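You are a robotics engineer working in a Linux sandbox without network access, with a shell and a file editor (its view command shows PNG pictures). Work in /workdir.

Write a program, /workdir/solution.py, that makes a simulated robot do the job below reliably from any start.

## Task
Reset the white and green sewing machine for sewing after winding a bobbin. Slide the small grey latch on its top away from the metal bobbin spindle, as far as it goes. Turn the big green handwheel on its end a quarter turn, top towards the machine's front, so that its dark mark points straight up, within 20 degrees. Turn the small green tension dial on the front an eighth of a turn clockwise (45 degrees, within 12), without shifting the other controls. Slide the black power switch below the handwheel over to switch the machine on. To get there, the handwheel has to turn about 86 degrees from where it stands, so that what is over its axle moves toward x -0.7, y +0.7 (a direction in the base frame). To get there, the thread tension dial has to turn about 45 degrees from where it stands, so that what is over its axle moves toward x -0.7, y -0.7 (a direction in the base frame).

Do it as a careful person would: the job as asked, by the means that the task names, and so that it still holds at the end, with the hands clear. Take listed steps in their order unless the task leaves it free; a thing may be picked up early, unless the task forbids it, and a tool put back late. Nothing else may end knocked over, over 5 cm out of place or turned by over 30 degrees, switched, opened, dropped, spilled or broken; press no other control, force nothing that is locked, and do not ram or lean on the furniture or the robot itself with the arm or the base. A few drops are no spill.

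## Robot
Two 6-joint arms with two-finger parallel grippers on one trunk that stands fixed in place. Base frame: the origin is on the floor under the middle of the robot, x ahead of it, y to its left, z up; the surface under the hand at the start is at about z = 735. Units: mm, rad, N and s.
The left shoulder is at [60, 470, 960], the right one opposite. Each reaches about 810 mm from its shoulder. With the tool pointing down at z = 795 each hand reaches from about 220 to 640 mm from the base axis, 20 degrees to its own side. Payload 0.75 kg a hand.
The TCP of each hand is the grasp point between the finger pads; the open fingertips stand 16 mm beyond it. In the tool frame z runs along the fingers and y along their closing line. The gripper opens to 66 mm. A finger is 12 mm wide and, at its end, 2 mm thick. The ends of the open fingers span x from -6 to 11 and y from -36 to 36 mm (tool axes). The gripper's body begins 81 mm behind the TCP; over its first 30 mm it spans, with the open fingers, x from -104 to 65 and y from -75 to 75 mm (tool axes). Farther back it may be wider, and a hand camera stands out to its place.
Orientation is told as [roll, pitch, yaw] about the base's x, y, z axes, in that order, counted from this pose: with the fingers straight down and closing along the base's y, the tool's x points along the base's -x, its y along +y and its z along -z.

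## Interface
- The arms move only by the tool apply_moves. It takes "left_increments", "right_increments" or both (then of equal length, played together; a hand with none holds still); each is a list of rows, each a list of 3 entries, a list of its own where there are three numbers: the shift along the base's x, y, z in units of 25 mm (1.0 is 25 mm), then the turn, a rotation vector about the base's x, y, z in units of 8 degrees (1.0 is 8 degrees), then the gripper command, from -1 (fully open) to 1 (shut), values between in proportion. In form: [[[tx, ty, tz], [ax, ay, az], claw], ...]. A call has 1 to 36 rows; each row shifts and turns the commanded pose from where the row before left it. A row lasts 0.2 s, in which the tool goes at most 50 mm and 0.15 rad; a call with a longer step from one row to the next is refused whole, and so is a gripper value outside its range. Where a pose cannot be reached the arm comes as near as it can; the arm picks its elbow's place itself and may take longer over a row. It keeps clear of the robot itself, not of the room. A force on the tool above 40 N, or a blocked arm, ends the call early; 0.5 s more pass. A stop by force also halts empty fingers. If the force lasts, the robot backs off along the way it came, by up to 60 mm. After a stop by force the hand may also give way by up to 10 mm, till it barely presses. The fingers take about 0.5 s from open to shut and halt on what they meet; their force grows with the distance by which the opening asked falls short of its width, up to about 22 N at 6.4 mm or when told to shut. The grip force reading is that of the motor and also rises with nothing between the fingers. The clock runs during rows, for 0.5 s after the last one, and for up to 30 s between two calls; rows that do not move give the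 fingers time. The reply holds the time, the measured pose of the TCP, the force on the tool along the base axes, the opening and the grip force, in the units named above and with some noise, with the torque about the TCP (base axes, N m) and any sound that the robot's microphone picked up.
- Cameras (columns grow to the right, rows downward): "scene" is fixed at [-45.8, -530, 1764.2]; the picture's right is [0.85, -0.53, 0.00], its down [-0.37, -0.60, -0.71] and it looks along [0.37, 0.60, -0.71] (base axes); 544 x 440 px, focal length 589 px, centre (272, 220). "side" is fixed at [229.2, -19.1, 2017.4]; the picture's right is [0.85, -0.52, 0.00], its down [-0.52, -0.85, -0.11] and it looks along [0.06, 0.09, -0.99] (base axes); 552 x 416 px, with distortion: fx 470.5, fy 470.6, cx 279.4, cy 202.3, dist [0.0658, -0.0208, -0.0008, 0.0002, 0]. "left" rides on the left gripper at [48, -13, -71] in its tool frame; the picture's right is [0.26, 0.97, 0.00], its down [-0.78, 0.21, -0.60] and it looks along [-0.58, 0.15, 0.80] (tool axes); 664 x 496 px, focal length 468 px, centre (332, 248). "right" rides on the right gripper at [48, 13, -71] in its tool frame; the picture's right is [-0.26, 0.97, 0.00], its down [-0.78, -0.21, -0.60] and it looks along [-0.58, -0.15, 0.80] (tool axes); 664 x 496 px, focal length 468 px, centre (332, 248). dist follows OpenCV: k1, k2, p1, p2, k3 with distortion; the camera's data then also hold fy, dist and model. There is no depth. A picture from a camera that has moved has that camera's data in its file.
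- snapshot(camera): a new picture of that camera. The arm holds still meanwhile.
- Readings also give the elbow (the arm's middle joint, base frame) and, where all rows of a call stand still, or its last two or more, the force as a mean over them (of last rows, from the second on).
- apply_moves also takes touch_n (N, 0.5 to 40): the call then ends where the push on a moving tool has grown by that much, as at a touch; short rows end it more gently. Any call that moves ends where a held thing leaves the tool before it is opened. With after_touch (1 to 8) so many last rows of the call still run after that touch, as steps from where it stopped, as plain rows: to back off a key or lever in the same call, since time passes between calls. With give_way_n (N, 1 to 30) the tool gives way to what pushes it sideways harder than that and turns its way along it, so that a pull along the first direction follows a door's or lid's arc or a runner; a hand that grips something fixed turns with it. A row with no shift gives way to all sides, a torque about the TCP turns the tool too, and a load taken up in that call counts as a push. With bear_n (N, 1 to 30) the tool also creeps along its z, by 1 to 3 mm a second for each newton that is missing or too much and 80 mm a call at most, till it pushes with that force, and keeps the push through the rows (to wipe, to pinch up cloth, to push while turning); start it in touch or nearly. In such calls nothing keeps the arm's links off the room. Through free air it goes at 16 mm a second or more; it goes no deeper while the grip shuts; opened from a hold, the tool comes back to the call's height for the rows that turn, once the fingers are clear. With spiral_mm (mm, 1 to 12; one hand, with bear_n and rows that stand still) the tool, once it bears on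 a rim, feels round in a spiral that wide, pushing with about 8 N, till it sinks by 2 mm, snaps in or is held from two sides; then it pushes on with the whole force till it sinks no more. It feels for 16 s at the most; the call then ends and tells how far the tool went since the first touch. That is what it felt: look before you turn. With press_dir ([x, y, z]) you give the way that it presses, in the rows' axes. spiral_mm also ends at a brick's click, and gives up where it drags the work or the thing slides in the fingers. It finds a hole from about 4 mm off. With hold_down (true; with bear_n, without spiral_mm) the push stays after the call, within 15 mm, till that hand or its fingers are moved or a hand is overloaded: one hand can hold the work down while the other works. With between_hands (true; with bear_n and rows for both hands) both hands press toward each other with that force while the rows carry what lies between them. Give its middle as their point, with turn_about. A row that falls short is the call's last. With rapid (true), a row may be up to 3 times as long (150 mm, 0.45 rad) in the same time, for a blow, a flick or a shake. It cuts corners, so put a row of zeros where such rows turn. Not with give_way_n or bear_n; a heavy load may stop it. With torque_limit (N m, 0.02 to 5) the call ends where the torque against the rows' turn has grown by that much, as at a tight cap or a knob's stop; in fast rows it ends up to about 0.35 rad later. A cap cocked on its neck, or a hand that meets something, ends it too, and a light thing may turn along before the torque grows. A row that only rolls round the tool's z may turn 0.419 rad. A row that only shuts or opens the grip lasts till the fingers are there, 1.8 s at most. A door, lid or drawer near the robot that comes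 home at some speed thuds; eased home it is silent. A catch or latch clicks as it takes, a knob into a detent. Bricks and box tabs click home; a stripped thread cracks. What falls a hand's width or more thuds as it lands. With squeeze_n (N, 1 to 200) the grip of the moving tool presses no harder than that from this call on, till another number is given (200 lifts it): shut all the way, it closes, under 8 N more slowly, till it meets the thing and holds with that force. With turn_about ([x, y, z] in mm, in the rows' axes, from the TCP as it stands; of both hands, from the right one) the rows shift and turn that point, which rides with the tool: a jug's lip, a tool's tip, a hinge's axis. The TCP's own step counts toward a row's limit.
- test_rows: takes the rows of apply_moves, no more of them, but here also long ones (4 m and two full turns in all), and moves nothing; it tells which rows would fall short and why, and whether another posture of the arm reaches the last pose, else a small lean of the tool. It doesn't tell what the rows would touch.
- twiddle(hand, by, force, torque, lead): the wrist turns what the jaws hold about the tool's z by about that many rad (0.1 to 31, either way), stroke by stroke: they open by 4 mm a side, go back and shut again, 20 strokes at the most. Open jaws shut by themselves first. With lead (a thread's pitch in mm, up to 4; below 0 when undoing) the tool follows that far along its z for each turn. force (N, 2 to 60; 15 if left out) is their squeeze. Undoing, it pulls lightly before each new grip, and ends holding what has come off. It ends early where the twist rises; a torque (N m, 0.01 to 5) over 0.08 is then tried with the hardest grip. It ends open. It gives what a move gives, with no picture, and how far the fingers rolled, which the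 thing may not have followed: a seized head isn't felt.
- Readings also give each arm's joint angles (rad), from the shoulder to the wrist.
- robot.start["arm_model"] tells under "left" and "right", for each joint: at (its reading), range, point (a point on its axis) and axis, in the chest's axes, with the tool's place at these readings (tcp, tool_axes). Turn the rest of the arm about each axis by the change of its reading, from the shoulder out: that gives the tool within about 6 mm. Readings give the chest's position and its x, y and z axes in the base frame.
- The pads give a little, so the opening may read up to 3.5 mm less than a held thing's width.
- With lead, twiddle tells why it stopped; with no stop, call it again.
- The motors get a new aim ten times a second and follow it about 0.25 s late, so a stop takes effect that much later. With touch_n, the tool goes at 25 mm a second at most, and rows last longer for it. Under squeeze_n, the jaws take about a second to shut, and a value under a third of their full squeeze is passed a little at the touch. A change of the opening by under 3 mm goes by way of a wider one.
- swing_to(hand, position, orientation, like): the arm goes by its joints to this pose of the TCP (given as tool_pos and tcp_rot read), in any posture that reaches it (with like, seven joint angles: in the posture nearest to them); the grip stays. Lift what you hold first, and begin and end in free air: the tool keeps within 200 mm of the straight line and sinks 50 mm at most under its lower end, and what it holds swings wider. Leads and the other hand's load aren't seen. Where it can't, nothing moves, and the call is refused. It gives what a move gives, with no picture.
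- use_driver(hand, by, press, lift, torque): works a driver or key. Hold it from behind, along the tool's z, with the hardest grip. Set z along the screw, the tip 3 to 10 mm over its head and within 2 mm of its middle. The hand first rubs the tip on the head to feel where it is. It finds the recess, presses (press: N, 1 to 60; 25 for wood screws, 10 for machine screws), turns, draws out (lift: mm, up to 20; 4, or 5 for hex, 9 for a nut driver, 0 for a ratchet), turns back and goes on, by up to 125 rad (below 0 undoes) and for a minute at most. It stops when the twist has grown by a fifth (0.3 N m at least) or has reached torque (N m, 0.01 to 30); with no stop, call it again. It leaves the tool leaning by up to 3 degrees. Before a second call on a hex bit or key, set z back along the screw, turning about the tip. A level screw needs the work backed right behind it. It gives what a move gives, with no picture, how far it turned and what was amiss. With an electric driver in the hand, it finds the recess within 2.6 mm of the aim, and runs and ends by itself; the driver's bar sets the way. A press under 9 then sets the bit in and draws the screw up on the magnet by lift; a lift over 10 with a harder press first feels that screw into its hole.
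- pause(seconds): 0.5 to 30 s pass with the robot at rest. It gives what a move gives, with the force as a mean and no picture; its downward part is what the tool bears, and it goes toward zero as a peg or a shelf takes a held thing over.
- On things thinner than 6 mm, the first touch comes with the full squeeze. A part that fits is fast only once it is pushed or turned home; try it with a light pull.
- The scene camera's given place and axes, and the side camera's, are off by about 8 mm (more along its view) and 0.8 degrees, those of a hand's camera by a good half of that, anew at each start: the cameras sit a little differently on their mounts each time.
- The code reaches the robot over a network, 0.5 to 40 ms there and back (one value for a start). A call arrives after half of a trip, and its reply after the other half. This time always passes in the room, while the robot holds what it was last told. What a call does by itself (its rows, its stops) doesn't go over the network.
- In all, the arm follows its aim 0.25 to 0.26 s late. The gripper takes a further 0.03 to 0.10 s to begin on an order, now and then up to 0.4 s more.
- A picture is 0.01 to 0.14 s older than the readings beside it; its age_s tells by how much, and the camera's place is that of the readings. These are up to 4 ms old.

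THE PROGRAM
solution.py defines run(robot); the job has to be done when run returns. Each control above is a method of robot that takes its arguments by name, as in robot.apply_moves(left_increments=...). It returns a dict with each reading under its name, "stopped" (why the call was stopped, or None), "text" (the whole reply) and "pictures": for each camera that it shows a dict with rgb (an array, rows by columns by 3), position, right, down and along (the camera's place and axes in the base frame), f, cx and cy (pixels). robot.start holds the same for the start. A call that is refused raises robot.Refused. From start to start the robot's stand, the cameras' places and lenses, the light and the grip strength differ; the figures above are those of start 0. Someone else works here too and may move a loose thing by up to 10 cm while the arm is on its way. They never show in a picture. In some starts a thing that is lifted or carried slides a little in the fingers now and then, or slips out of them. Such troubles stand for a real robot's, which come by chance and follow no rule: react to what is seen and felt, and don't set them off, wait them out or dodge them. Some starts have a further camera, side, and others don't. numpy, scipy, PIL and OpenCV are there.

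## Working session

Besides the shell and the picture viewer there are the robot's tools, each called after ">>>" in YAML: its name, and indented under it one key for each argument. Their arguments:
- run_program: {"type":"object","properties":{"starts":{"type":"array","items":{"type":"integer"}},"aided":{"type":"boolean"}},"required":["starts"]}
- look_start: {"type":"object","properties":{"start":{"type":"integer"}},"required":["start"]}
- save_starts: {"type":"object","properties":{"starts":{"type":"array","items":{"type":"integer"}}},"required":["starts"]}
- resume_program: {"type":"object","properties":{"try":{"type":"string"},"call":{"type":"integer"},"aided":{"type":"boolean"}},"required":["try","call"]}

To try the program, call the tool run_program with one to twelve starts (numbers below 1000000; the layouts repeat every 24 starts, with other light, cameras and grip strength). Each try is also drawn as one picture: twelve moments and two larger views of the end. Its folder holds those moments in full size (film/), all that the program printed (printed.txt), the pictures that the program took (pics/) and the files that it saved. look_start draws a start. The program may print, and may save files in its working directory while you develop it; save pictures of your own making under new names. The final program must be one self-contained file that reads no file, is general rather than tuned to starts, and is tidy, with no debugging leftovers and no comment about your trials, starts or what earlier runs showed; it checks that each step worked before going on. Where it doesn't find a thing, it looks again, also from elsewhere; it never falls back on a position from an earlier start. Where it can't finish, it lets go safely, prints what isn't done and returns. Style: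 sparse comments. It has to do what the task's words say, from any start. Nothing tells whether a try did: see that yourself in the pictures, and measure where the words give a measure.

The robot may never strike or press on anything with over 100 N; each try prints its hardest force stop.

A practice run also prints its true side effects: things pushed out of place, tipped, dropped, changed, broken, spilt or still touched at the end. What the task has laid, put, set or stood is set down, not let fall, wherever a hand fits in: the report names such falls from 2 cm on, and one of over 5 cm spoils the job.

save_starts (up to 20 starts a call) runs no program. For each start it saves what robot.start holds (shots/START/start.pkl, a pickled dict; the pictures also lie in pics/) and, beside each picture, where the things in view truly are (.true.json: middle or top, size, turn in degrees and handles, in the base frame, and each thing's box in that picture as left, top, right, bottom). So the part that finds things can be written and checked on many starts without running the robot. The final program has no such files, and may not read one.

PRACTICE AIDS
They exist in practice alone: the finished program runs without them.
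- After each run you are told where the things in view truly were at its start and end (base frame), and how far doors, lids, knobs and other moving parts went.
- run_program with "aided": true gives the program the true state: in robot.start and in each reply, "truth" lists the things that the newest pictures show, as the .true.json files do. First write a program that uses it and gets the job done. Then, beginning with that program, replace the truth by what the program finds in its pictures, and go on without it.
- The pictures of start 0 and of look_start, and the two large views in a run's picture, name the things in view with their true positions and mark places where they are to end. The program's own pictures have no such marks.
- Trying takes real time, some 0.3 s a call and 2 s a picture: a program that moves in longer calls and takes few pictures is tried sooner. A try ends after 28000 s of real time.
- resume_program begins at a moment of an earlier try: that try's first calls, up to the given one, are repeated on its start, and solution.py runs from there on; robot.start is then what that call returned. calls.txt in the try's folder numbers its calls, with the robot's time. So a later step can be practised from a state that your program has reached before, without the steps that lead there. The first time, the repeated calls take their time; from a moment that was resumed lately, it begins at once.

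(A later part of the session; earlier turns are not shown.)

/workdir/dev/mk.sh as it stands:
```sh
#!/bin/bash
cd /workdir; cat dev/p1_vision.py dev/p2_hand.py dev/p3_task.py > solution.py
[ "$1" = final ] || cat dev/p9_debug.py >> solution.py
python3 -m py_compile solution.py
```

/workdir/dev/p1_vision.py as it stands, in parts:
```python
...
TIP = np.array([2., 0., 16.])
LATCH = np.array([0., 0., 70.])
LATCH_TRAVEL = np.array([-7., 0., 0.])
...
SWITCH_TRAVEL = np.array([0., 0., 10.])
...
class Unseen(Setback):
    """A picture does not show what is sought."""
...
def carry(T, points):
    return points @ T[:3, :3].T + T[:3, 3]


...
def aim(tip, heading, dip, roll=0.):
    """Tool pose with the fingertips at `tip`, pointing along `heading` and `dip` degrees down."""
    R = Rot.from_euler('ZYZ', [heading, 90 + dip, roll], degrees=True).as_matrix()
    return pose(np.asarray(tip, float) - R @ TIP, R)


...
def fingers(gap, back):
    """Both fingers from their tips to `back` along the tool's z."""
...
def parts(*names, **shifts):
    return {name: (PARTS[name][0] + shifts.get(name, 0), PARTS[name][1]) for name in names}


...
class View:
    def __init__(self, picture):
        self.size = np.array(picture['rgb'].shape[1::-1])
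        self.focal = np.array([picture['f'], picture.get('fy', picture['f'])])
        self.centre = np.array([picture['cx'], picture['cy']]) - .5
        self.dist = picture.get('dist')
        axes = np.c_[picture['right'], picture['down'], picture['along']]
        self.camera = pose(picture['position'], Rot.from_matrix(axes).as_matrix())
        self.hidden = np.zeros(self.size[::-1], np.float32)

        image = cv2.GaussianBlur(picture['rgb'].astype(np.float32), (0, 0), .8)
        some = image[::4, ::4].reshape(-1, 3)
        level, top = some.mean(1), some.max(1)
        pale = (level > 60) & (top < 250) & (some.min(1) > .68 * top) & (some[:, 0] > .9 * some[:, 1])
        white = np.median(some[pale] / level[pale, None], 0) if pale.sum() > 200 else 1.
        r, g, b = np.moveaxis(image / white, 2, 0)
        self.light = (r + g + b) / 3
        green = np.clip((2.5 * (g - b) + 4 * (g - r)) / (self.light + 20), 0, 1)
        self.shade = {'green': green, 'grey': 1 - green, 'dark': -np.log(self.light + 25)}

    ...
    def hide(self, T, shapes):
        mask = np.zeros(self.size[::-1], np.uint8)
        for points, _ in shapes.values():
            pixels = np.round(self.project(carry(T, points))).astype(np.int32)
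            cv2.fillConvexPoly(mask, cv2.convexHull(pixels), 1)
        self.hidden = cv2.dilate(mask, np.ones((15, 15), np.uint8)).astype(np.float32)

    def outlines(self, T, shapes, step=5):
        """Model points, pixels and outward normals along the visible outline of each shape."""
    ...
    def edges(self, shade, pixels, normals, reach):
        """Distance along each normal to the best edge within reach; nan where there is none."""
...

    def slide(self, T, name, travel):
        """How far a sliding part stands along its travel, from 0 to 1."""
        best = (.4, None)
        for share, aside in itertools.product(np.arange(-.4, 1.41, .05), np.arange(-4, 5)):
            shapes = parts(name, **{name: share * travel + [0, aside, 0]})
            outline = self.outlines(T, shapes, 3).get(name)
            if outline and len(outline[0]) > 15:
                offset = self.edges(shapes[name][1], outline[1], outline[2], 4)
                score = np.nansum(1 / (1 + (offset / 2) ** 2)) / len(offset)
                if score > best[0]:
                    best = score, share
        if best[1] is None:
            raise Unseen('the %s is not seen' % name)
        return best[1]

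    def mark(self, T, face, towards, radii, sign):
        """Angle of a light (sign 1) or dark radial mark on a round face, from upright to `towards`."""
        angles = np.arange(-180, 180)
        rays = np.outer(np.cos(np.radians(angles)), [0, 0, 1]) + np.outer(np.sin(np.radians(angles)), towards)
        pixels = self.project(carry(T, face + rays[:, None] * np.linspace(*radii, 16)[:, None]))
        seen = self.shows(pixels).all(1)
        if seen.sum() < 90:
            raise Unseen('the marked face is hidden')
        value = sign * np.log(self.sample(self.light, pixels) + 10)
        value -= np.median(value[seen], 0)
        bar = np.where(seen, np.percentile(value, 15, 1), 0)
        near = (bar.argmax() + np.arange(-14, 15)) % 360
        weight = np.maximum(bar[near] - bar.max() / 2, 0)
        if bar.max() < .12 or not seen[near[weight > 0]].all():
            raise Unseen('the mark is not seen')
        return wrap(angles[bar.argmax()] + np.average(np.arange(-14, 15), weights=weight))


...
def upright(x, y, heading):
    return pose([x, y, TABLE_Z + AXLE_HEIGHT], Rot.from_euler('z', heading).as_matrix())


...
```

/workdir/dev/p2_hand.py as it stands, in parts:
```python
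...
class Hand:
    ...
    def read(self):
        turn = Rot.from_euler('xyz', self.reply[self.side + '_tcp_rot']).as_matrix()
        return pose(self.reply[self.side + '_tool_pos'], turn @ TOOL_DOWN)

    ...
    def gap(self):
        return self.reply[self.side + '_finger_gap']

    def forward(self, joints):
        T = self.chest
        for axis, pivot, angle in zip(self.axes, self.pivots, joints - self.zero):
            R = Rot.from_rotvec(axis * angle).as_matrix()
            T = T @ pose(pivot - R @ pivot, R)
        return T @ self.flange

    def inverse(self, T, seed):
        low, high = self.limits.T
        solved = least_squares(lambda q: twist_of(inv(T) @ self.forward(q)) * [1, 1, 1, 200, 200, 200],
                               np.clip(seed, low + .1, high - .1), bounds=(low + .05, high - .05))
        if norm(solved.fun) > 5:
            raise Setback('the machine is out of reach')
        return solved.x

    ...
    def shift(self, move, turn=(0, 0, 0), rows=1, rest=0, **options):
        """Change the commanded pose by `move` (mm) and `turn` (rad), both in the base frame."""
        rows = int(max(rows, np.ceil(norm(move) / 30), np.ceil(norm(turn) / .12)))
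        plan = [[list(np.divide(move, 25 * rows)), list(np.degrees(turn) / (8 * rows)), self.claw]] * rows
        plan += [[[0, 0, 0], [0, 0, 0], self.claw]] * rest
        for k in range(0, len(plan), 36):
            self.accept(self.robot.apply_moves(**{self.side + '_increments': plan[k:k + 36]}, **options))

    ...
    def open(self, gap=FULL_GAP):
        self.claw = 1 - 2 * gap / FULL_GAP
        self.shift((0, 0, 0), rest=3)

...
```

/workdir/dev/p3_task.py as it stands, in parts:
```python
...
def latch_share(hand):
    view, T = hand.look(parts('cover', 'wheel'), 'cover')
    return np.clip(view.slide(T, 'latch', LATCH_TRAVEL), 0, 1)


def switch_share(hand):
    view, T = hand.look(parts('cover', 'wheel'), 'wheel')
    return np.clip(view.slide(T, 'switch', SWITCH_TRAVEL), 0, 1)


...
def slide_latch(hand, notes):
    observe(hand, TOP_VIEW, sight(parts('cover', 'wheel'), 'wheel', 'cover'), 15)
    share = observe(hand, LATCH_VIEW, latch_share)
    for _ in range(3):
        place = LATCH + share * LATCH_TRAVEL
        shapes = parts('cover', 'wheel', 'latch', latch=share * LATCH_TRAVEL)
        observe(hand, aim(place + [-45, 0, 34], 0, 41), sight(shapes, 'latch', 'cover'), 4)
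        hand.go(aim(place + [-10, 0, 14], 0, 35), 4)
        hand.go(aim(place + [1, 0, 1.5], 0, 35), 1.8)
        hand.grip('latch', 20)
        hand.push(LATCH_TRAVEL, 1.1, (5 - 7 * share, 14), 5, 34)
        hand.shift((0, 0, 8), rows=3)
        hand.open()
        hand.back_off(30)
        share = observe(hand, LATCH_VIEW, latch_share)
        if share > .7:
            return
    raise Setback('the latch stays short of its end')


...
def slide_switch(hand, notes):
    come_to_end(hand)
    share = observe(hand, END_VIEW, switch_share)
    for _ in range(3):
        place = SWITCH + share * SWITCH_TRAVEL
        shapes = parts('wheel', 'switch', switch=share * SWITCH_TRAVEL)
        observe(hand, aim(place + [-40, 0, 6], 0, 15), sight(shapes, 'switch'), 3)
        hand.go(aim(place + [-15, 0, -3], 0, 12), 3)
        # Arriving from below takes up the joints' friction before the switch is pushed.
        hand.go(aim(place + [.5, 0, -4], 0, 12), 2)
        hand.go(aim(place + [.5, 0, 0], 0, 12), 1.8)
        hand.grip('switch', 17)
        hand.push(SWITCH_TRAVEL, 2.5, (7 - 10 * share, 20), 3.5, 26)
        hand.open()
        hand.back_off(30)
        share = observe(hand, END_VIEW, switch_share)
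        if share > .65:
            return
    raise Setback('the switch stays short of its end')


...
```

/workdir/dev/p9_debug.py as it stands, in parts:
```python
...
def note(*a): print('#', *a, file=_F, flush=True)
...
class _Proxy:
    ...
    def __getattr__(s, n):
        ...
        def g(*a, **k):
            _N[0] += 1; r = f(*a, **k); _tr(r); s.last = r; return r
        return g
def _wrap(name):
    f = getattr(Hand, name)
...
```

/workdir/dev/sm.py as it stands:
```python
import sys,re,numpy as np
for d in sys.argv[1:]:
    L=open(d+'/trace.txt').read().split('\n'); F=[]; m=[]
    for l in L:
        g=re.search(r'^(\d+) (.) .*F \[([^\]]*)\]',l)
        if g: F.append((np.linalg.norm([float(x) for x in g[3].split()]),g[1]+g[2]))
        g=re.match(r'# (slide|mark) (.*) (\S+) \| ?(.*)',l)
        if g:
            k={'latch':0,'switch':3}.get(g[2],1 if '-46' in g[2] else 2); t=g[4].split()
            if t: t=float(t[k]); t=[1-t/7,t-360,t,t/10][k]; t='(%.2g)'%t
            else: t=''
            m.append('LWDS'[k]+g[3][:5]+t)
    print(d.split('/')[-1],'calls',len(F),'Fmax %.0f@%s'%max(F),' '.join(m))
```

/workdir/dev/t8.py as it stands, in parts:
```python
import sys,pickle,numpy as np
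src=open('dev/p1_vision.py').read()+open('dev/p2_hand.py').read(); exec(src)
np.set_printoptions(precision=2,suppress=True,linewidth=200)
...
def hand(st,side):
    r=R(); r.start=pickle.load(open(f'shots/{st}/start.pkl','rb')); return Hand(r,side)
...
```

View /workdir/dev/o.png

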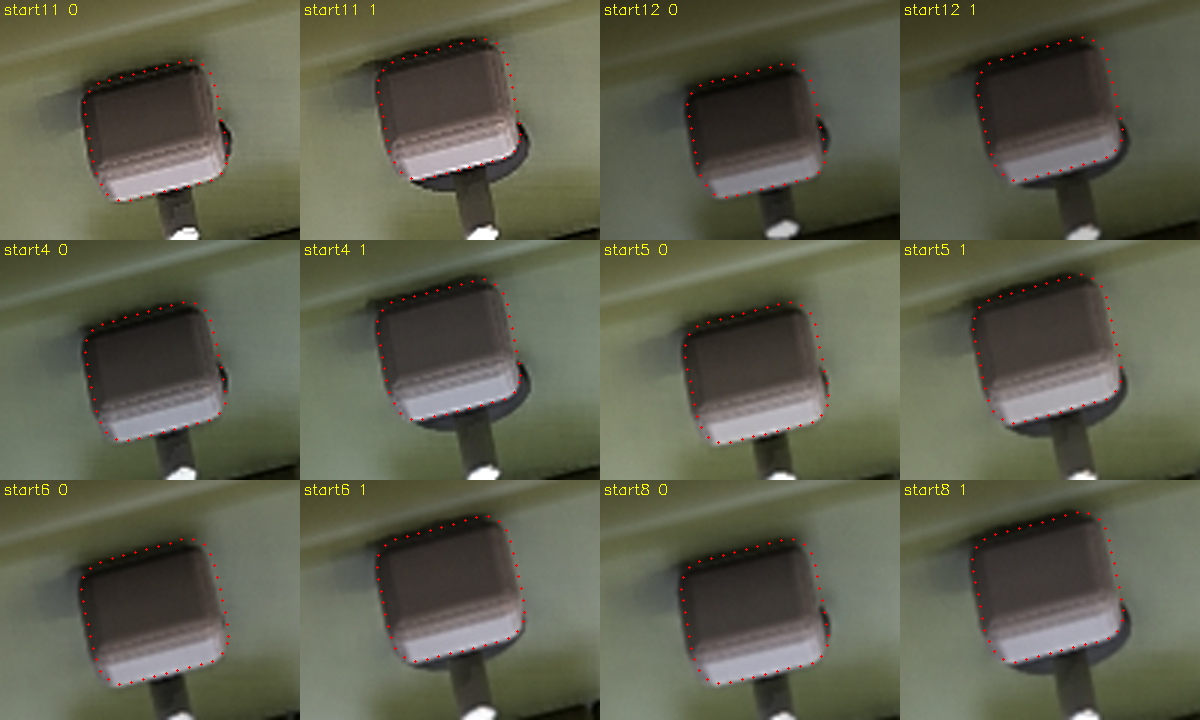

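```bash
cd /workdir && python3 - <<'E'
s=open('dev/p1_vision.py').read()
a=s.index('    def slide(self'); b=s.index('    def mark(self')
s=s[:a]+'''    def slide(self, T, name, travel, shades):
        """How far a sliding part stands along its travel, from 0 to 1."""
        best = (.4, None)
        for share, aside in itertools.product(np.arange(-.4, 1.41, .05), np.arange(-4, 5)):
            outline = self.outlines(T, parts(name, **{name: share * travel + [0, aside, 0]}), 3).get(name)
            if outline and len(outline[0]) > 15:
                offsets = np.array([self.edges(shade, outline[1], outline[2], 4) for shade in shades])
                score = np.nansum(1 / (1 + (offsets / 2) ** 2)) / len(outline[0])
                if score > best[0]:
                    best = score, share
        if best[1] is None:
            raise Unseen('the %s is not seen' % name)
        return best[1]

'''+s[b:]
s=s.replace('''        self.shade = {'green': green, 'grey': 1 - green, 'dark': -np.log(self.light + 25)}''','''        bright = np.log(self.light + 25)
        self.shade = {'green': green, 'grey': 1 - green, 'bright': bright, 'dark': -bright}''')
open('dev/p1_vision.py','w').write(s)
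s=open('dev/p3_task.py').read()
s=s.replace("'latch', LATCH_TRAVEL)","'latch', LATCH_TRAVEL, ('grey', 'bright'))").replace("'switch', SWITCH_TRAVEL)","'switch', SWITCH_TRAVEL, ('dark',))")
open('dev/p3_task.py','w').write(s)
E
cat > dev/t11.py <<'E'
import sys,pickle,numpy as np,glob
exec(open('dev/p1_vision.py').read()+open('dev/p2_hand.py').read())
for d in sorted(glob.glob('runs/00[89]*')+glob.glob('runs/01*')):
    L=[l for l in pickle.load(open(d+'/looks.pkl','rb')) if l['side']=='right' and l['T'] is not None and abs(carry(l['before'],TIP)[0]+100)<16 and l['before'][2,3]>100]
    out=[]
    for l in L:
        v=View(l['pic']); out.append('%.2f/%.2f'%(v.slide(l['T'],'latch',LATCH_TRAVEL,('grey',)),v.slide(l['T'],'latch',LATCH_TRAVEL,('grey','bright'))))
    print(d[5:],*out)
E
python3 dev/t11.py
cat > dev/t12.py <<'E'
exec(open('dev/t8.py').read().split("if __name__")[0])
def path(side,A,B,wa,wb):
    h=hand(0,side)
    for xy in ((430,-30),(501,-30),(536,6)):
        M=upright(*xy,np.pi/4); s=.78 if side=='right' else -.3
        qa=h.inverse(M@A,np.array([s,0,1.2,0,wa,0])); qb=h.inverse(M@B,np.r_[qa[:3],0,wb,0])
        P=np.array([carry(inv(M),h.forward(qa+t*(qb-qa))[:3,3]) for t in np.linspace(0,1,21)])
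        u=(P[-1]-P[0])/norm(P[-1]-P[0]); dev=norm(np.cross(P-P[0],u),axis=1).max()
        print(side,qa,qb,'dev %.0f sink %.0f'%(dev,min(P[0,2],P[-1,2])-P[:,2].min()),'mid',P[10].round(),'min',P.min(0).round(),'max',P.max(0).round())
path('left',aim([254,240,150],-80,58),aim([254,160,10],-90,10),.8,-.8)
path('right',aim([-195,0,155],0,58),aim([-150,10,-105],0,25),.8,-.8)
print(hand(0,'left').limits.T)
E
python3 dev/t12.py
```

```text
008_start0 -0.00/-0.05 0.85/0.90
008_start1 -0.00/-0.00 0.15/0.15 0.10/-0.00 0.15/0.15 0.05/0.10 1.05/1.05
008_start2 -0.00/-0.00 0.90/1.00
009_start1 -0.05/-0.15 1.15/0.95
009_start3 -0.20/-0.15 0.90/0.60
009_start7 -0.10/-0.10 1.05/0.95
010_start11 -0.00/-0.00 1.05/0.95
010_start12 -0.15/-0.15 0.55/0.55 1.05/0.95 1.05/0.55
010_start4 -0.10/-0.10 1.10/0.95
010_start5 -0.10/-0.15 0.80/0.90
010_start6 -0.15/-0.10 1.05/0.95
010_start8 -0.20/-0.10 1.10/0.90
left [ 0.29 -0.19  1.68  0.19  1.13 -0.36] [ 0.2   0.17  2.32 -0.79 -0.88  0.45] dev 105 sink 0 mid [357. 188.  80.] min [253. 167.  15.] max [357. 247. 165.]
left [ 0.24  0.04  1.42  0.21  1.17 -0.41] [ 0.16  0.33  2.05 -0.9  -0.83  0.58] dev 115 sink 0 mid [368. 197.  87.] min [253. 169.  15.] max [368. 247. 165.]
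left [ 0.13  0.14  1.29  0.27  1.22 -0.51] [ 0.05  0.41  1.91 -1.05 -0.86  0.7 ] dev 134 sink 0 mid [388. 211.  95.] min [253. 171.  15.] max [388. 247. 165.]
right [ 0.97 -0.29  1.75 -0.11  1.13  0.2 ] [ 1.04  0.29  2.54  0.32 -0.83 -0.11] dev 73 sink 0 mid [-123.   54.    8.] min [-202.   -0.  -96.] max [-123.   54.  170.]
right [ 0.78 -0.14  1.61  0.    1.12 -0.  ] [ 0.82  0.35  2.38  0.05 -0.73 -0.02] dev 55 sink 0 mid [-124.    9.   11.] min [-202.   -0.  -96.] max [-123.   11.  170.]
right [ 0.79  0.03  1.42 -0.    1.14 -0.  ] [ 0.82  0.44  2.19  0.05 -0.62 -0.03] dev 51 sink 0 mid [-128.   10.   14.] min [-202.    0.  -96.] max [-127.   11.  170.]
[[-3.05 -1.82  0.03 -3.05 -1.83 -3.05]
 [ 3.05  1.22  3.11  3.05  2.2   3.05]]
```

```bash
cd /workdir && cat > dev/t11.py <<'E'
import sys,pickle,numpy as np,glob
exec(open('dev/p1_vision.py').read()+open('dev/p2_hand.py').read())
def slide(self, T, name, travel, shades, upper):
    best = (.2, None)
    for share, aside in itertools.product(np.arange(-.4, 1.41, .05), np.arange(-3, 4)):
        model,pixels,normals = self.outlines(T, parts(name, **{name: share * travel + [0, aside, 0]}), 2).get(name)
        k=model[:,2]>LATCH[2]+upper
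        offsets = np.array([self.edges(shade, pixels[k], normals[k], 4) for shade in shades])
        score = np.nansum(1 / (1 + (offsets / 2) ** 2)) / k.sum()
        if score > best[0]: best = score, share
    return '%.2f(%.1f)'%(best[1],best[0]) if best[1] is not None else 'None'
from multiprocessing import Pool
def f(d):
    L=[l for l in pickle.load(open(d+'/looks.pkl','rb')) if l['side']=='right' and l['T'] is not None and abs(carry(l['before'],TIP)[0]+100)<16 and l['before'][2,3]>100]
    return d[5:]+'  '+'  '.join(slide(View(l['pic']),l['T'],'latch',LATCH_TRAVEL,('grey','bright'),0) for l in L)
for r in Pool(4).map(f,sorted(glob.glob('runs/00[89]*')+glob.glob('runs/01*'))): print(r)
E
OMP_NUM_THREADS=1 python3 dev/t11.py; nproc
```

```text
008_start0  -0.05(1.5)  0.95(1.1)
008_start1  -0.00(1.5)  0.10(1.4)  0.05(1.6)  0.15(1.5)  0.15(1.5)  1.00(1.1)
008_start2  -0.00(1.5)  1.05(1.1)
009_start1  -0.05(1.5)  0.95(1.2)
009_start3  -0.05(1.6)  0.95(1.3)
009_start7  0.05(1.5)  1.00(1.1)
010_start11  -0.00(1.6)  1.00(1.2)
010_start12  -0.10(1.5)  0.80(1.4)  0.85(1.4)  0.85(1.4)
010_start4  -0.05(1.6)  0.95(1.2)
010_start5  -0.10(1.5)  0.95(1.2)
010_start6  -0.10(1.5)  0.90(1.3)
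010_start8  -0.10(1.6)  0.90(1.2)
2
```

```bash
cd /workdir && python3 - <<'E'
s=open('dev/p1_vision.py').read()
a=s.index('    def slide(self'); b=s.index('    def mark(self')
s=s[:a]+'''    def slide(self, T, name, travel, shades):
        """How far a sliding part stands along its travel (0 to 1), by its upper edges, as its foot lies in shadow."""
        best = (.4, None)
        for share, aside in itertools.product(np.arange(-.4, 1.41, .05), np.arange(-4, 5)):
            shapes = parts(name, **{name: share * travel + [0, aside, 0]})
            for model, pixels, normals in self.outlines(T, shapes, 2).values():
                upper = model[:, 2] > shapes[name][0][:, 2].mean()
                if upper.sum() > 12:
                    offsets = np.array([self.edges(shade, pixels[upper], normals[upper], 4) for shade in shades])
                    score = np.nansum(1 / (1 + (offsets / 2) ** 2)) / upper.sum()
                    if score > best[0]:
                        best = score, share
        if best[1] is None:
            raise Unseen('the %s is not seen' % name)
        return best[1]

'''+s[b:]
open('dev/p1_vision.py','w').write(s)
s=open('dev/p3_task.py').read()
s=s.replace("share > .7:","share > .65:").replace("hand.shift((0, 0, 8), rows=3)","hand.shift((0, 0, 6), rows=3)")
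open('dev/p3_task.py','w').write(s)
s=open('dev/p9_debug.py').read()
s=s.replace("_N[0] += 1; r = f(*a, **k);","_N[0] += 1; r = f(*a, **k)\n            if n == 'swing_to' and r['stopped']: note('SWING', k, r['text'][:900])\n           ")
open('dev/p9_debug.py','w').write(s)
E
dev/mk.sh
cat > dev/t11.py <<'E'
import sys,pickle,numpy as np,glob
exec(open('dev/p1_vision.py').read()+open('dev/p2_hand.py').read())
from multiprocessing import Pool
def f(d):
    L=[l for l in pickle.load(open(d+'/looks.pkl','rb')) if l['side']=='right' and l['T'] is not None and abs(carry(l['before'],TIP)[0]+150)<16 and l['before'][2,3]<0]
    return d[5:]+'  '+'  '.join('%.2f'%View(l['pic']).slide(l['T'],'switch',SWITCH_TRAVEL,('dark',)) for l in L)
for r in Pool(2).map(f,sorted(glob.glob('runs/00[89]*')+glob.glob('runs/01*'))): print(r)
E
OMP_NUM_THREADS=1 python3 dev/t11.py
```

```text
008_start0  -0.15  -0.20  -0.15  0.90
008_start1  -0.15  -0.15  -0.20  0.95
008_start2  -0.10  -0.15  -0.20  0.95
009_start1  -0.15  -0.15  -0.20  0.95
009_start3  -0.10  -0.10  -0.15  0.95
009_start7  -0.15  -0.15  -0.20  0.90
010_start11  -0.10  -0.15  -0.15  0.90
010_start12  -0.15  -0.20  -0.20  0.85
010_start4  -0.15  -0.20  -0.20  0.90
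010_start5  -0.10  -0.15  -0.25  0.90
010_start6  -0.15  -0.20  -0.15  0.90
010_start8  -0.15  -0.15  -0.20  0.90
```

>>> run_program:
  starts: [12,15,27,30]

```text
start 12: the program ran to its end; ended at 181 s after 174 calls; force stops 0; side effects: none; picture: runs/011_start12/film.png
truly, at the start (base frame, mm): bobbin winder latch middle [430.0, -30.0, 1027.0], slid to 7.0 (shut 0.0, open 7.0); handwheel middle [405.0, -54.0, 957.0], turned to 273.7 degrees (shut 0.0, open 360.0); thread tension dial middle [565.0, 194.0, 961.0], turned to -0.0 degrees (shut -120.0, open 120.0); sewing machine power switch middle [394.0, -29.0, 821.0], slid to -0.0 (shut 0.0, open 10.0); speed slider middle [456.0, 83.0, 814.0], slid to 0.0 (shut 0.0, open 58.0); embroidery hoop middle [377.0, -541.0, 739.0], turned 55.0 degrees; needle up-down key middle [612.0, 232.0, 948.0], slid to -0.0 (shut 0.0, open 2.0); bobbin middle [441.0, -415.0, 741.0], turned -45.0 degrees; bobbin middle [417.0, -375.0, 741.0], turned -45.0 degrees; start key middle [633.0, 253.0, 948.0], slid to -0.0 (shut 0.0, open 2.0)
truly, at the end (base frame, mm): bobbin winder latch middle [425.0, -35.0, 1027.0], slid to 0.0 (shut 0.0, open 7.0); handwheel middle [405.0, -54.0, 957.0], turned to 351.6 degrees (shut 0.0, open 360.0); thread tension dial middle [565.0, 194.0, 961.0], turned to 45.0 degrees (shut -120.0, open 120.0); sewing machine power switch middle [394.0, -29.0, 831.0], slid to 10.0 (shut 0.0, open 10.0); speed slider middle [456.0, 83.0, 814.0], slid to 0.0 (shut 0.0, open 58.0); embroidery hoop middle [377.0, -541.0, 739.0], turned 55.0 degrees; bobbin middle [441.0, -415.0, 741.0], turned -45.0 degrees; bobbin middle [417.0, -375.0, 741.0], turned -45.0 degrees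; needle up-down key middle [612.0, 232.0, 948.0], slid to -0.0 (shut 0.0, open 2.0); bobbin middle [481.0, -438.0, 741.0], turned -45.0 degrees; start key middle [633.0, 254.0, 948.0], slid to -0.0 (shut 0.0, open 2.0)
truly, parts that move: bobbin winder latch slides from 0 (shut) to 7 (open) mm: 7 at the start, -0 to 7 on the way, 0 at the end; handwheel turns from 0 (shut) to 360 (open) degrees: 273.7 at the start, 273.7 to 352.1 on the way, 351.6 at the end; thread tension dial turns from -120 (shut) to 120 (open) degrees: -0 at the start, -0 to 45 on the way, 45 at the end; sewing machine power switch slides from 0 (shut) to 10 (open) mm: -0 at the start, -0 to 10 on the way, 10 at the end; speed slider slides from 0 (shut) to 58 (open) mm: 0 at the start, 0 to 0 on the way, 0 at the end; needle up-down key slides from 0 (shut) to 2 (open) mm: -0 at the start, -0 to -0 on the way, -0 at the end; start key slides from 0 (shut) to 2 (open) mm: -0 at the start, -0 to -0 on the way, -0 at the end; bobbin winder shaft turns from 0 (shut) to 360 (open) degrees: -0 at the start, -0 to -0 on the way, -0 at the end
All four controls are set.

start 15: the program ran to its end; ended at 139 s after 123 calls; force stops 0; side effects: none; picture: runs/011_start15/film.png
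truly, at the start (base frame, mm): bobbin winder latch middle [430.0, -30.0, 1027.0], slid to 7.0 (shut 0.0, open 7.0); handwheel middle [405.0, -54.0, 957.0], turned to 273.7 degrees (shut 0.0, open 360.0); thread tension dial middle [565.0, 194.0, 961.0], turned to -0.0 degrees (shut -120.0, open 120.0); sewing machine power switch middle [394.0, -29.0, 821.0], slid to -0.0 (shut 0.0, open 10.0); speed slider middle [456.0, 83.0, 814.0], slid to 0.0 (shut 0.0, open 58.0); embroidery hoop middle [377.0, -541.0, 739.0], turned 55.0 degrees; bobbin middle [417.0, -375.0, 741.0], turned -45.0 degrees; bobbin middle [441.0, -415.0, 741.0], turned -45.0 degrees; needle up-down key middle [612.0, 232.0, 948.0], slid to -0.0 (shut 0.0, open 2.0); start key middle [633.0, 253.0, 948.0], slid to -0.0 (shut 0.0, open 2.0)
truly, at the end (base frame, mm): bobbin winder latch middle [425.0, -35.0, 1027.0], slid to 0.0 (shut 0.0, open 7.0); handwheel middle [405.0, -54.0, 957.0], turned to 360.5 degrees (shut 0.0, open 360.0); thread tension dial middle [565.0, 194.0, 961.0], turned to 44.6 degrees (shut -120.0, open 120.0); sewing machine power switch middle [394.0, -29.0, 831.0], slid to 10.0 (shut 0.0, open 10.0); speed slider middle [456.0, 83.0, 814.0], slid to 0.0 (shut 0.0, open 58.0); embroidery hoop middle [377.0, -541.0, 739.0], turned 55.0 degrees; bobbin middle [417.0, -375.0, 741.0], turned -45.0 degrees; bobbin middle [441.0, -415.0, 741.0], turned -45.0 degrees; needle up-down key middle [612.0, 232.0, 948.0], slid to -0.0 (shut 0.0, open 2.0); bobbin middle [481.0, -438.0, 741.0], turned -45.0 degrees; start key middle [633.0, 254.0, 948.0], slid to -0.0 (shut 0.0, open 2.0)
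truly, parts that move: bobbin winder latch slides from 0 (shut) to 7 (open) mm: 7 at the start, -0 to 7 on the way, 0 at the end; handwheel turns from 0 (shut) to 360 (open) degrees: 273.7 at the start, 273.7 to 360.5 on the way, 360.5 at the end; thread tension dial turns from -120 (shut) to 120 (open) degrees: -0 at the start, -0 to 44.6 on the way, 44.6 at the end; sewing machine power switch slides from 0 (shut) to 10 (open) mm: -0 at the start, -0 to 10 on the way, 10 at the end; speed slider slides from 0 (shut) to 58 (open) mm: 0 at the start, 0 to 0 on the way, 0 at the end; needle up-down key slides from 0 (shut) to 2 (open) mm: -0 at the start, -0 to -0 on the way, -0 at the end; start key slides from 0 (shut) to 2 (open) mm: -0 at the start, -0 to -0 on the way, -0 at the end; bobbin winder shaft turns from 0 (shut) to 360 (open) degrees: -0 at the start, -0 to -0 on the way, 0 at the end
All four controls are set.

start 27: the program ran to its end; ended at 142 s after 125 calls; force stops 0; side effects: none; picture: runs/011_start27/film.png
truly, at the start (base frame, mm): bobbin winder latch middle [430.0, -30.0, 1027.0], slid to 7.0 (shut 0.0, open 7.0); handwheel middle [405.0, -54.0, 957.0], turned to 273.7 degrees (shut 0.0, open 360.0); thread tension dial middle [565.0, 194.0, 961.0], turned to -0.0 degrees (shut -120.0, open 120.0); sewing machine power switch middle [394.0, -29.0, 821.0], slid to -0.0 (shut 0.0, open 10.0); speed slider middle [456.0, 83.0, 814.0], slid to 0.0 (shut 0.0, open 58.0); embroidery hoop middle [377.0, -541.0, 739.0], turned 55.0 degrees; needle up-down key middle [612.0, 232.0, 948.0], slid to -0.0 (shut 0.0, open 2.0); bobbin middle [441.0, -415.0, 741.0], turned -45.0 degrees; bobbin middle [417.0, -375.0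, 741.0], turned -45.0 degrees; start key middle [633.0, 253.0, 948.0], slid to -0.0 (shut 0.0, open 2.0)
truly, at the end (base frame, mm): bobbin winder latch middle [425.0, -34.0, 1027.0], slid to 0.0 (shut 0.0, open 7.0); handwheel middle [406.0, -54.0, 957.0], turned to 362.4 degrees (shut 0.0, open 360.0); thread tension dial middle [565.0, 195.0, 961.0], turned to 44.7 degrees (shut -120.0, open 120.0); sewing machine power switch middle [394.0, -29.0, 831.0], slid to 10.0 (shut 0.0, open 10.0); speed slider middle [457.0, 83.0, 814.0], slid to 0.0 (shut 0.0, open 58.0); embroidery hoop middle [377.0, -541.0, 739.0], turned 55.0 degrees; bobbin middle [441.0, -415.0, 741.0], turned -45.0 degrees; bobbin middle [417.0, -375.0, 741.0], turned -45.0 degrees; needle up-down key middle [612.0, 233.0, 948.0], slid to -0.0 (shut 0.0, open 2.0); start key middle [633.0, 254.0, 948.0], slid to -0.0 (shut 0.0, open 2.0); bobbin middle [481.0, -438.0, 741.0], turned -45.0 degrees
truly, parts that move: bobbin winder latch slides from 0 (shut) to 7 (open) mm: 7 at the start, -0 to 7 on the way, 0 at the end; handwheel turns from 0 (shut) to 360 (open) degrees: 273.7 at the start, 273.7 to 362.4 on the way, 362.4 at the end; thread tension dial turns from -120 (shut) to 120 (open) degrees: -0 at the start, -0 to 44.7 on the way, 44.7 at the end; sewing machine power switch slides from 0 (shut) to 10 (open) mm: -0 at the start, -0 to 10 on the way, 10 at the end; speed slider slides from 0 (shut) to 58 (open) mm: 0 at the start, 0 to 0 on the way, 0 at the end; needle up-down key slides from 0 (shut) to 2 (open) mm: -0 at the start, -0 to -0 on the way, -0 at the end; start key slides from 0 (shut) to 2 (open) mm: -0 at the start, -0 to -0 on the way, -0 at the end; bobbin winder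 shaft turns from 0 (shut) to 360 (open) degrees: -0 at the start, -0 to -0 on the way, -0 at the end
All four controls are set.

start 30: the program ran to its end; ended at 142 s after 125 calls; force stops 0; side effects: none; picture: runs/011_start30/film.png
truly, at the start (base frame, mm): bobbin winder latch middle [430.0, -30.0, 1027.0], slid to 7.0 (shut 0.0, open 7.0); handwheel middle [405.0, -54.0, 957.0], turned to 273.7 degrees (shut 0.0, open 360.0); thread tension dial middle [565.0, 194.0, 961.0], turned to -0.0 degrees (shut -120.0, open 120.0); sewing machine power switch middle [394.0, -29.0, 821.0], slid to -0.0 (shut 0.0, open 10.0); speed slider middle [456.0, 83.0, 814.0], slid to 0.0 (shut 0.0, open 58.0); embroidery hoop middle [377.0, -541.0, 739.0], turned 55.0 degrees; bobbin middle [417.0, -375.0, 741.0], turned -45.0 degrees; bobbin middle [441.0, -415.0, 741.0], turned -45.0 degrees; needle up-down key middle [612.0, 232.0, 948.0], slid to -0.0 (shut 0.0, open 2.0)
truly, at the end (base frame, mm): bobbin winder latch middle [425.0, -35.0, 1027.0], slid to 0.0 (shut 0.0, open 7.0); handwheel middle [405.0, -54.0, 957.0], turned to 361.0 degrees (shut 0.0, open 360.0); thread tension dial middle [565.0, 194.0, 961.0], turned to 45.1 degrees (shut -120.0, open 120.0); sewing machine power switch middle [394.0, -29.0, 831.0], slid to 10.0 (shut 0.0, open 10.0); speed slider middle [456.0, 83.0, 814.0], slid to 0.0 (shut 0.0, open 58.0); embroidery hoop middle [377.0, -541.0, 739.0], turned 55.0 degrees; bobbin middle [441.0, -415.0, 741.0], turned -45.0 degrees; bobbin middle [417.0, -375.0, 741.0], turned -45.0 degrees; needle up-down key middle [612.0, 232.0, 948.0], slid to -0.0 (shut 0.0, open 2.0); bobbin middle [481.0, -438.0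, 741.0], turned -45.0 degrees; start key middle [633.0, 254.0, 948.0], slid to -0.0 (shut 0.0, open 2.0)
truly, parts that move: bobbin winder latch slides from 0 (shut) to 7 (open) mm: 7 at the start, -0 to 7 on the way, 0 at the end; handwheel turns from 0 (shut) to 360 (open) degrees: 273.7 at the start, 273.6 to 361 on the way, 361 at the end; thread tension dial turns from -120 (shut) to 120 (open) degrees: -0 at the start, -0 to 45.1 on the way, 45.1 at the end; sewing machine power switch slides from 0 (shut) to 10 (open) mm: -0 at the start, -0 to 10 on the way, 10 at the end; speed slider slides from 0 (shut) to 58 (open) mm: 0 at the start, 0 to 0 on the way, 0 at the end; needle up-down key slides from 0 (shut) to 2 (open) mm: -0 at the start, -0 to -0 on the way, -0 at the end; bobbin winder shaft turns from 0 (shut) to 360 (open) degrees: -0 at the start, -0 to -0 on the way, -0 at the end; dot stitch key slides from 0 (shut) to 2 (open) mm: -0 at the start, -0 to -0 on the way, -0 at the end
All four controls are set.
```

```bash
cd /workdir && python3 dev/sm.py runs/011*; grep -h SWING runs/011*/trace.txt; grep -E 'gap 5[345]|-46.5' runs/011_start12/trace.txt | sed 's/  */ /g; s/. shift//' | cut -c1-120 | awk 'NR>12' | head -42
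```

```text
011_start12 calls 149 Fmax 30@29r L-0.1 L0.75 W-86.0 W-86.1 W-17.5 W-17.3 W-10.0 W-9.93 W-8.44 D-1.02 D-1.19 D43.81 D43.4 S-0.3 S0.9
011_start15 calls 103 Fmax 28@31r L-0.0 L0.85 W-86.3 W-86.1 W-52.0 W-12.4 W-2.25 W0.54 D-0.94 D-0.85 D43.99 D43.29 S-0.25 S0.9
011_start27 calls 104 Fmax 27@29r L-0.1 L0.9 W-86.1 W-86.4 W-52.0 W-19.2 W-5.65 W0.78 W2.43 D-0.96 D-1.02 D44.31 D42.96 S-0.15 S0.9
011_start30 calls 104 Fmax 26@116r L-0.05 L0.95 W-86.0 W-86.0 W-50.9 W-12.9 W-4.16 W-1.15 W0.49 D-0.94 D-1.2 D44.29 D43.42 S-0.15 S0.9
55  [ 0.6 -0. 0. ] tip [-49.5 1.3 -2.3] rot [ 0.4 0.2 50.3] F [-9.3 0.4 4.1] Mz 0.05 gap 54.1 | 
56  [ 0.6 -0. 0. ] tip [-48.7 1.6 -2.1] rot [ 0.5 0.2 50.3] F [-11.7 0.3 4.8] Mz 0.02 gap 54.1 | 
57  [ 0.6 -0. 0. ] tip [-48.5 1.5 -2. ] rot [ 0.3 0.2 50.3] F [-11.3 -0.6 4.4] Mz 0.04 gap 54.1 | 
58  [ 0.6 -0. 0. ] tip [-48.2 1.5 -2.1] rot [ 0.4 0.2 50.2] F [-16.8 0.1 5. ] Mz -0.03 gap 53.9 | 
59  [ 0.6 -0. 0. ] tip [-48.1 1.5 -2.1] rot [ 0.4 0.2 50.2] F [-18.3 -0.4 5.5] Mz -0.02 gap 53.6 | 
60  [0. 0. 0.] tip [-48.2 0.8 -8.5] rot [1.2 0.5 5.5] F [-20.7 1.2 3.7] Mz -0.02 gap 54.0 | 
62  [0. 0. 0.] tip [-48.5 -5.2 -11. ] rot [ 2. 0.9 -35.3] F [-16.6 3.1 1.1] Mz 0.13 gap 54.5 | 
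64  [-40. 0.1 11.4] tip [-83.5 -5.3 -8.2] rot [ 2.3 1.9 -36. ] F [ 12.7 -0.1 -10.3] Mz -0.05 gap 54.1 | 
# mark [-46.5 0. 0. ] -17.54 | 
# mark [-46.5 0. 0. ] -17.37 | 
75  [0. 0. 0.] tip [-76.5 -1.7 -1.9] rot [-0.2 0.3 10.2] F [-8.3 0.9 3.3] Mz 0.00 gap 53.9 | 
76  [14.5 1.7 -0.5] tip [-62.8 -0.2 -0.5] rot [-0. 0. 10.4] F [-11.4 -0.5 5.7] Mz 0.03 gap 53.9 | 
77  [ 8.8 0.4 -1.6] tip [-53.8 0.5 -3.1] rot [ 0.1 -0.1 10.4] F [-12.7 -0.2 6. ] Mz 0.04 gap 53.9 | 
78  [ 0.6 -0. 0. ] tip [-53.4 0.4 -3.2] rot [-0.1 -0.1 10.4] F [-11.7 -0.1 5.8] Mz 0.05 gap 53.9 | 
79  [ 0.6 -0. 0. ] tip [-52.5 0.3 -3. ] rot [-0.1 -0.1 10.4] F [-11.9 -0.5 4.7] Mz 0.01 gap 53.9 | 
80  [ 0.6 -0. 0. ] tip [-51.7 0.3 -3. ] rot [-0. 0. 10.5] F [-12.4 0.1 3.6] Mz 0.06 gap 53.9 | 
81  [ 0.6 -0. 0. ] tip [-51.5 0.2 -2.9] rot [-0. -0. 10.5] F [-11.3 0.4 4.9] Mz 0.06 gap 53.9 | 
82  [ 0.6 -0. 0. ] tip [-50.8 0.3 -3.5] rot [-0. -0. 10.4] F [-12.9 0.1 5.8] Mz 0.03 gap 53.9 | 
83  [ 0.6 -0. 0. ] tip [-49.8 0.1 -3.1] rot [-0. -0.1 10.4] F [-13. -2. 5.1] Mz 0.00 gap 53.9 | 
84  [ 0.6 -0. 0. ] tip [-49.7 0.1 -3. ] rot [ 0.1 -0.1 10.5] F [-11.6 -1.9 4.6] Mz 0.02 gap 53.9 | 
85  [ 0.6 -0. 0. ] tip [-48.9 0.3 -2.8] rot [-0. -0. 10.5] F [-11.7 -0.4 4.4] Mz 0.07 gap 53.9 | 
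86  [ 0.6 -0. 0. ] tip [-48. 0.2 -2.4] rot [-0. -0.1 10.5] F [-12.2 -0.4 4.4] Mz 0.08 gap 53.9 | 
87  [ 0.6 -0. 0. ] tip [-47.7 0.1 -2.5] rot [-0. -0.1 10.5] F [-16. 0.2 6.2] Mz 0.01 gap 53.9 | 
88  [ 0.6 -0. 0. ] tip [-47.5 0.1 -2.5] rot [-0. -0.1 10.5] F [-17. 0.7 5.9] Mz 0.00 gap 53.7 | 
89  [0. 0. 0.] tip [-47.6 -1.5 -8.2] rot [ 0.3 0.6 -6.7] F [-24.4 -0.4 5.3] Mz -0.01 gap 53.7 | 
91  [-40. 1. 11.3] tip [-81.7 -1.8 -5.8] rot [ 0.2 1.3 -7.1] F [ 12.5 -0.3 -10.8] Mz -0.01 gap 54.0 | 
# mark [-46.5 0. 0. ] -10.07 | 
# mark [-46.5 0. 0. ] -9.93 | 
102  [0. 0. 0.] tip [-78. -0.3 -2.4] rot [-0.1 0.1 6.1] F [-8.7 -0.1 7.3] Mz 0.03 gap 54.1 | 
103  [16. 0. 0.] tip [-62.6 0.6 -1.5] rot [ 0. -0.2 6.1] F [-12.4 0.3 4.1] Mz 0.10 gap 54.1 | 
104  [ 8.6 -0.6 -0.6] tip [-54. -0.7 -1.8] rot [-0. -0.2 6.1] F [-12.2 0.2 4.4] Mz 0.05 gap 54.1 | 
105  [ 0.6 -0. 0. ] tip [-52.9 -0.6 -2.2] rot [-0.1 -0.2 6.1] F [-11.8 0.2 4.2] Mz 0.06 gap 54.1 | 
106  [ 0.6 -0. 0. ] tip [-52.8 -0.6 -2.1] rot [-0.1 -0.2 6.1] F [-12.3 -0. 5.1] Mz 0.08 gap 54.1 | 
107  [ 0.6 -0. 0. ] tip [-51.7 -0.5 -2.2] rot [-0. -0.2 6.1] F [-12. 0.5 4.7] Mz 0.06 gap 54.1 | 
108  [ 0.6 -0. 0. ] tip [-51.6 -0.5 -2.1] rot [-0. -0.2 6.1] F [-11.5 0.2 5.4] Mz 0.03 gap 54.1 | 
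109  [ 0.6 -0. 0. ] tip [-50.8 -0.8 -2.3] rot [-0.1 -0.2 6.1] F [-12.7 0.3 6.2] Mz 0.10 gap 54.1 | 
110  [ 0.6 -0. 0. ] tip [-50.6 -0.8 -2.2] rot [-0.1 -0.2 6.1] F [-11.2 1.1 4.9] Mz 0.12 gap 54.1 | 
111  [ 0.6 -0. 0. ] tip [-49.9 -0.8 -2.9] rot [-0.1 -0.1 6.1] F [-12.2 0.2 5.4] Mz 0.09 gap 54.1 | 
112  [ 0.6 -0. 0. ] tip [-49.3 -1.2 -2.8] rot [-0.1 -0.1 6.1] F [-11.9 0.1 4.8] Mz 0.10 gap 54.1 | 
113  [ 0.6 -0. 0. ] tip [-49.1 -1.2 -2.7] rot [-0. -0.1 6.1] F [-11.6 -0.3 4.6] Mz 0.08 gap 54.1 | 
114  [ 0.6 -0. 0. ] tip [-48.3 -1. -3.6] rot [-0.1 -0.1 6.1] F [-13.3 -1.7 6.1] Mz 0.02 gap 54.1 | 
115  [ 0.6 -0. 0. ] tip [-47.9 -1. -3.5] rot [-0.1 -0.1 6.1] F [-16. -0.7 5.5] Mz -0.05 gap 54.1 | 
```

```bash
cd /workdir && cat > dev/t13.py <<'E'
import sys,pickle,numpy as np,glob
exec(open('dev/p1_vision.py').read()+open('dev/p2_hand.py').read())
tiles=[]
for a in sys.argv[1:]:
    d,n=a.split(':')
    l=[l for l in pickle.load(open('runs/'+d+'/looks.pkl','rb')) if l['n']==int(n)][0]
    v=View(l['pic']); T=l['T'] if l['T'] is not None else inv(l['before']@l['mount'])
    v.hide(inv(l['mount']),fingers(l['reply'][l['side']+'_finger_gap'],-60))
    im=np.clip(l['pic']['rgb']*1.5,0,255).astype(np.uint8)
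    for name,(m,p,nn) in v.outlines(T,l['shapes']).items():
        o=v.edges(l['shapes'][name][1],p,nn,4)
        for q,e in zip(p,o): cv2.circle(im,tuple(np.round(q).astype(int).tolist()),2,(0,255,255) if abs(e)<1.6 else (255,0,0),-1)
    tiles.append(np.vstack([cv2.resize(im,None,fx=.65,fy=.65),cv2.resize(np.repeat((v.shade['green']*255).astype(np.uint8)[...,None],3,2),None,fx=.65,fy=.65)]))
cv2.imwrite('dev/o.png',np.hstack(tiles)[...,::-1])
E
grep 'r look' runs/011_start12/trace.txt | cut -c1-100 | head -14; python3 dev/t13.py 011_start12:61 011_start12:63 011_start12:90
```

```text
3 r look [8.1 9.5 4.5] [-1.5 -1.   1.5] cover 92/111 wheel 73/73
5 r look [-1.3  2.  -1.6] [-0.3 -0.   0.2] cover 125/144 wheel 31/33
7 r look [ 1.1  1.  -0.5] [-0.1  0.1  0.1] cover 97/143 wheel 0/0 latch 28/43
34 r look [ 1.7 -0.4  0.3] [-0.  -0.3 -0.1] cover 133/151 wheel 19/19
36 r look [0.4 0.3 0.5] [ 0.  -0.1  0.2] cover 94/113 wheel 72/72
38 r look [-3.5  2.7 -3.1] [0.1 0.1 0. ] cover 36/40 wheel 70/95
44 r look [1.  0.5 0.3] [-0.2 -0.1 -0.5] cover 38/55 wheel 93/131
61 r look [0. 0. 0.] [0. 0. 0.] None
63 r look [0. 0. 0.] [0. 0. 0.] None
69 r look [-0.2  0.4  0.5] [ 0.3 -0.  -0.1] cover 37/40 wheel 68/95
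74 r look [ 0.5 -2.   1.3] [-0.5 -0.1 -0.2] cover 46/46 wheel 94/126
90 r look [0. 0. 0.] [0. 0. 0.] None
96 r look [-0.5  0.7 -1. ] [ 0.2  0.2 -0.1] cover 37/40 wheel 67/95
101 r look [ 0.1 -0.5  0.7] [-0.1 -0.1  0. ] cover 49/49 wheel 93/127
```

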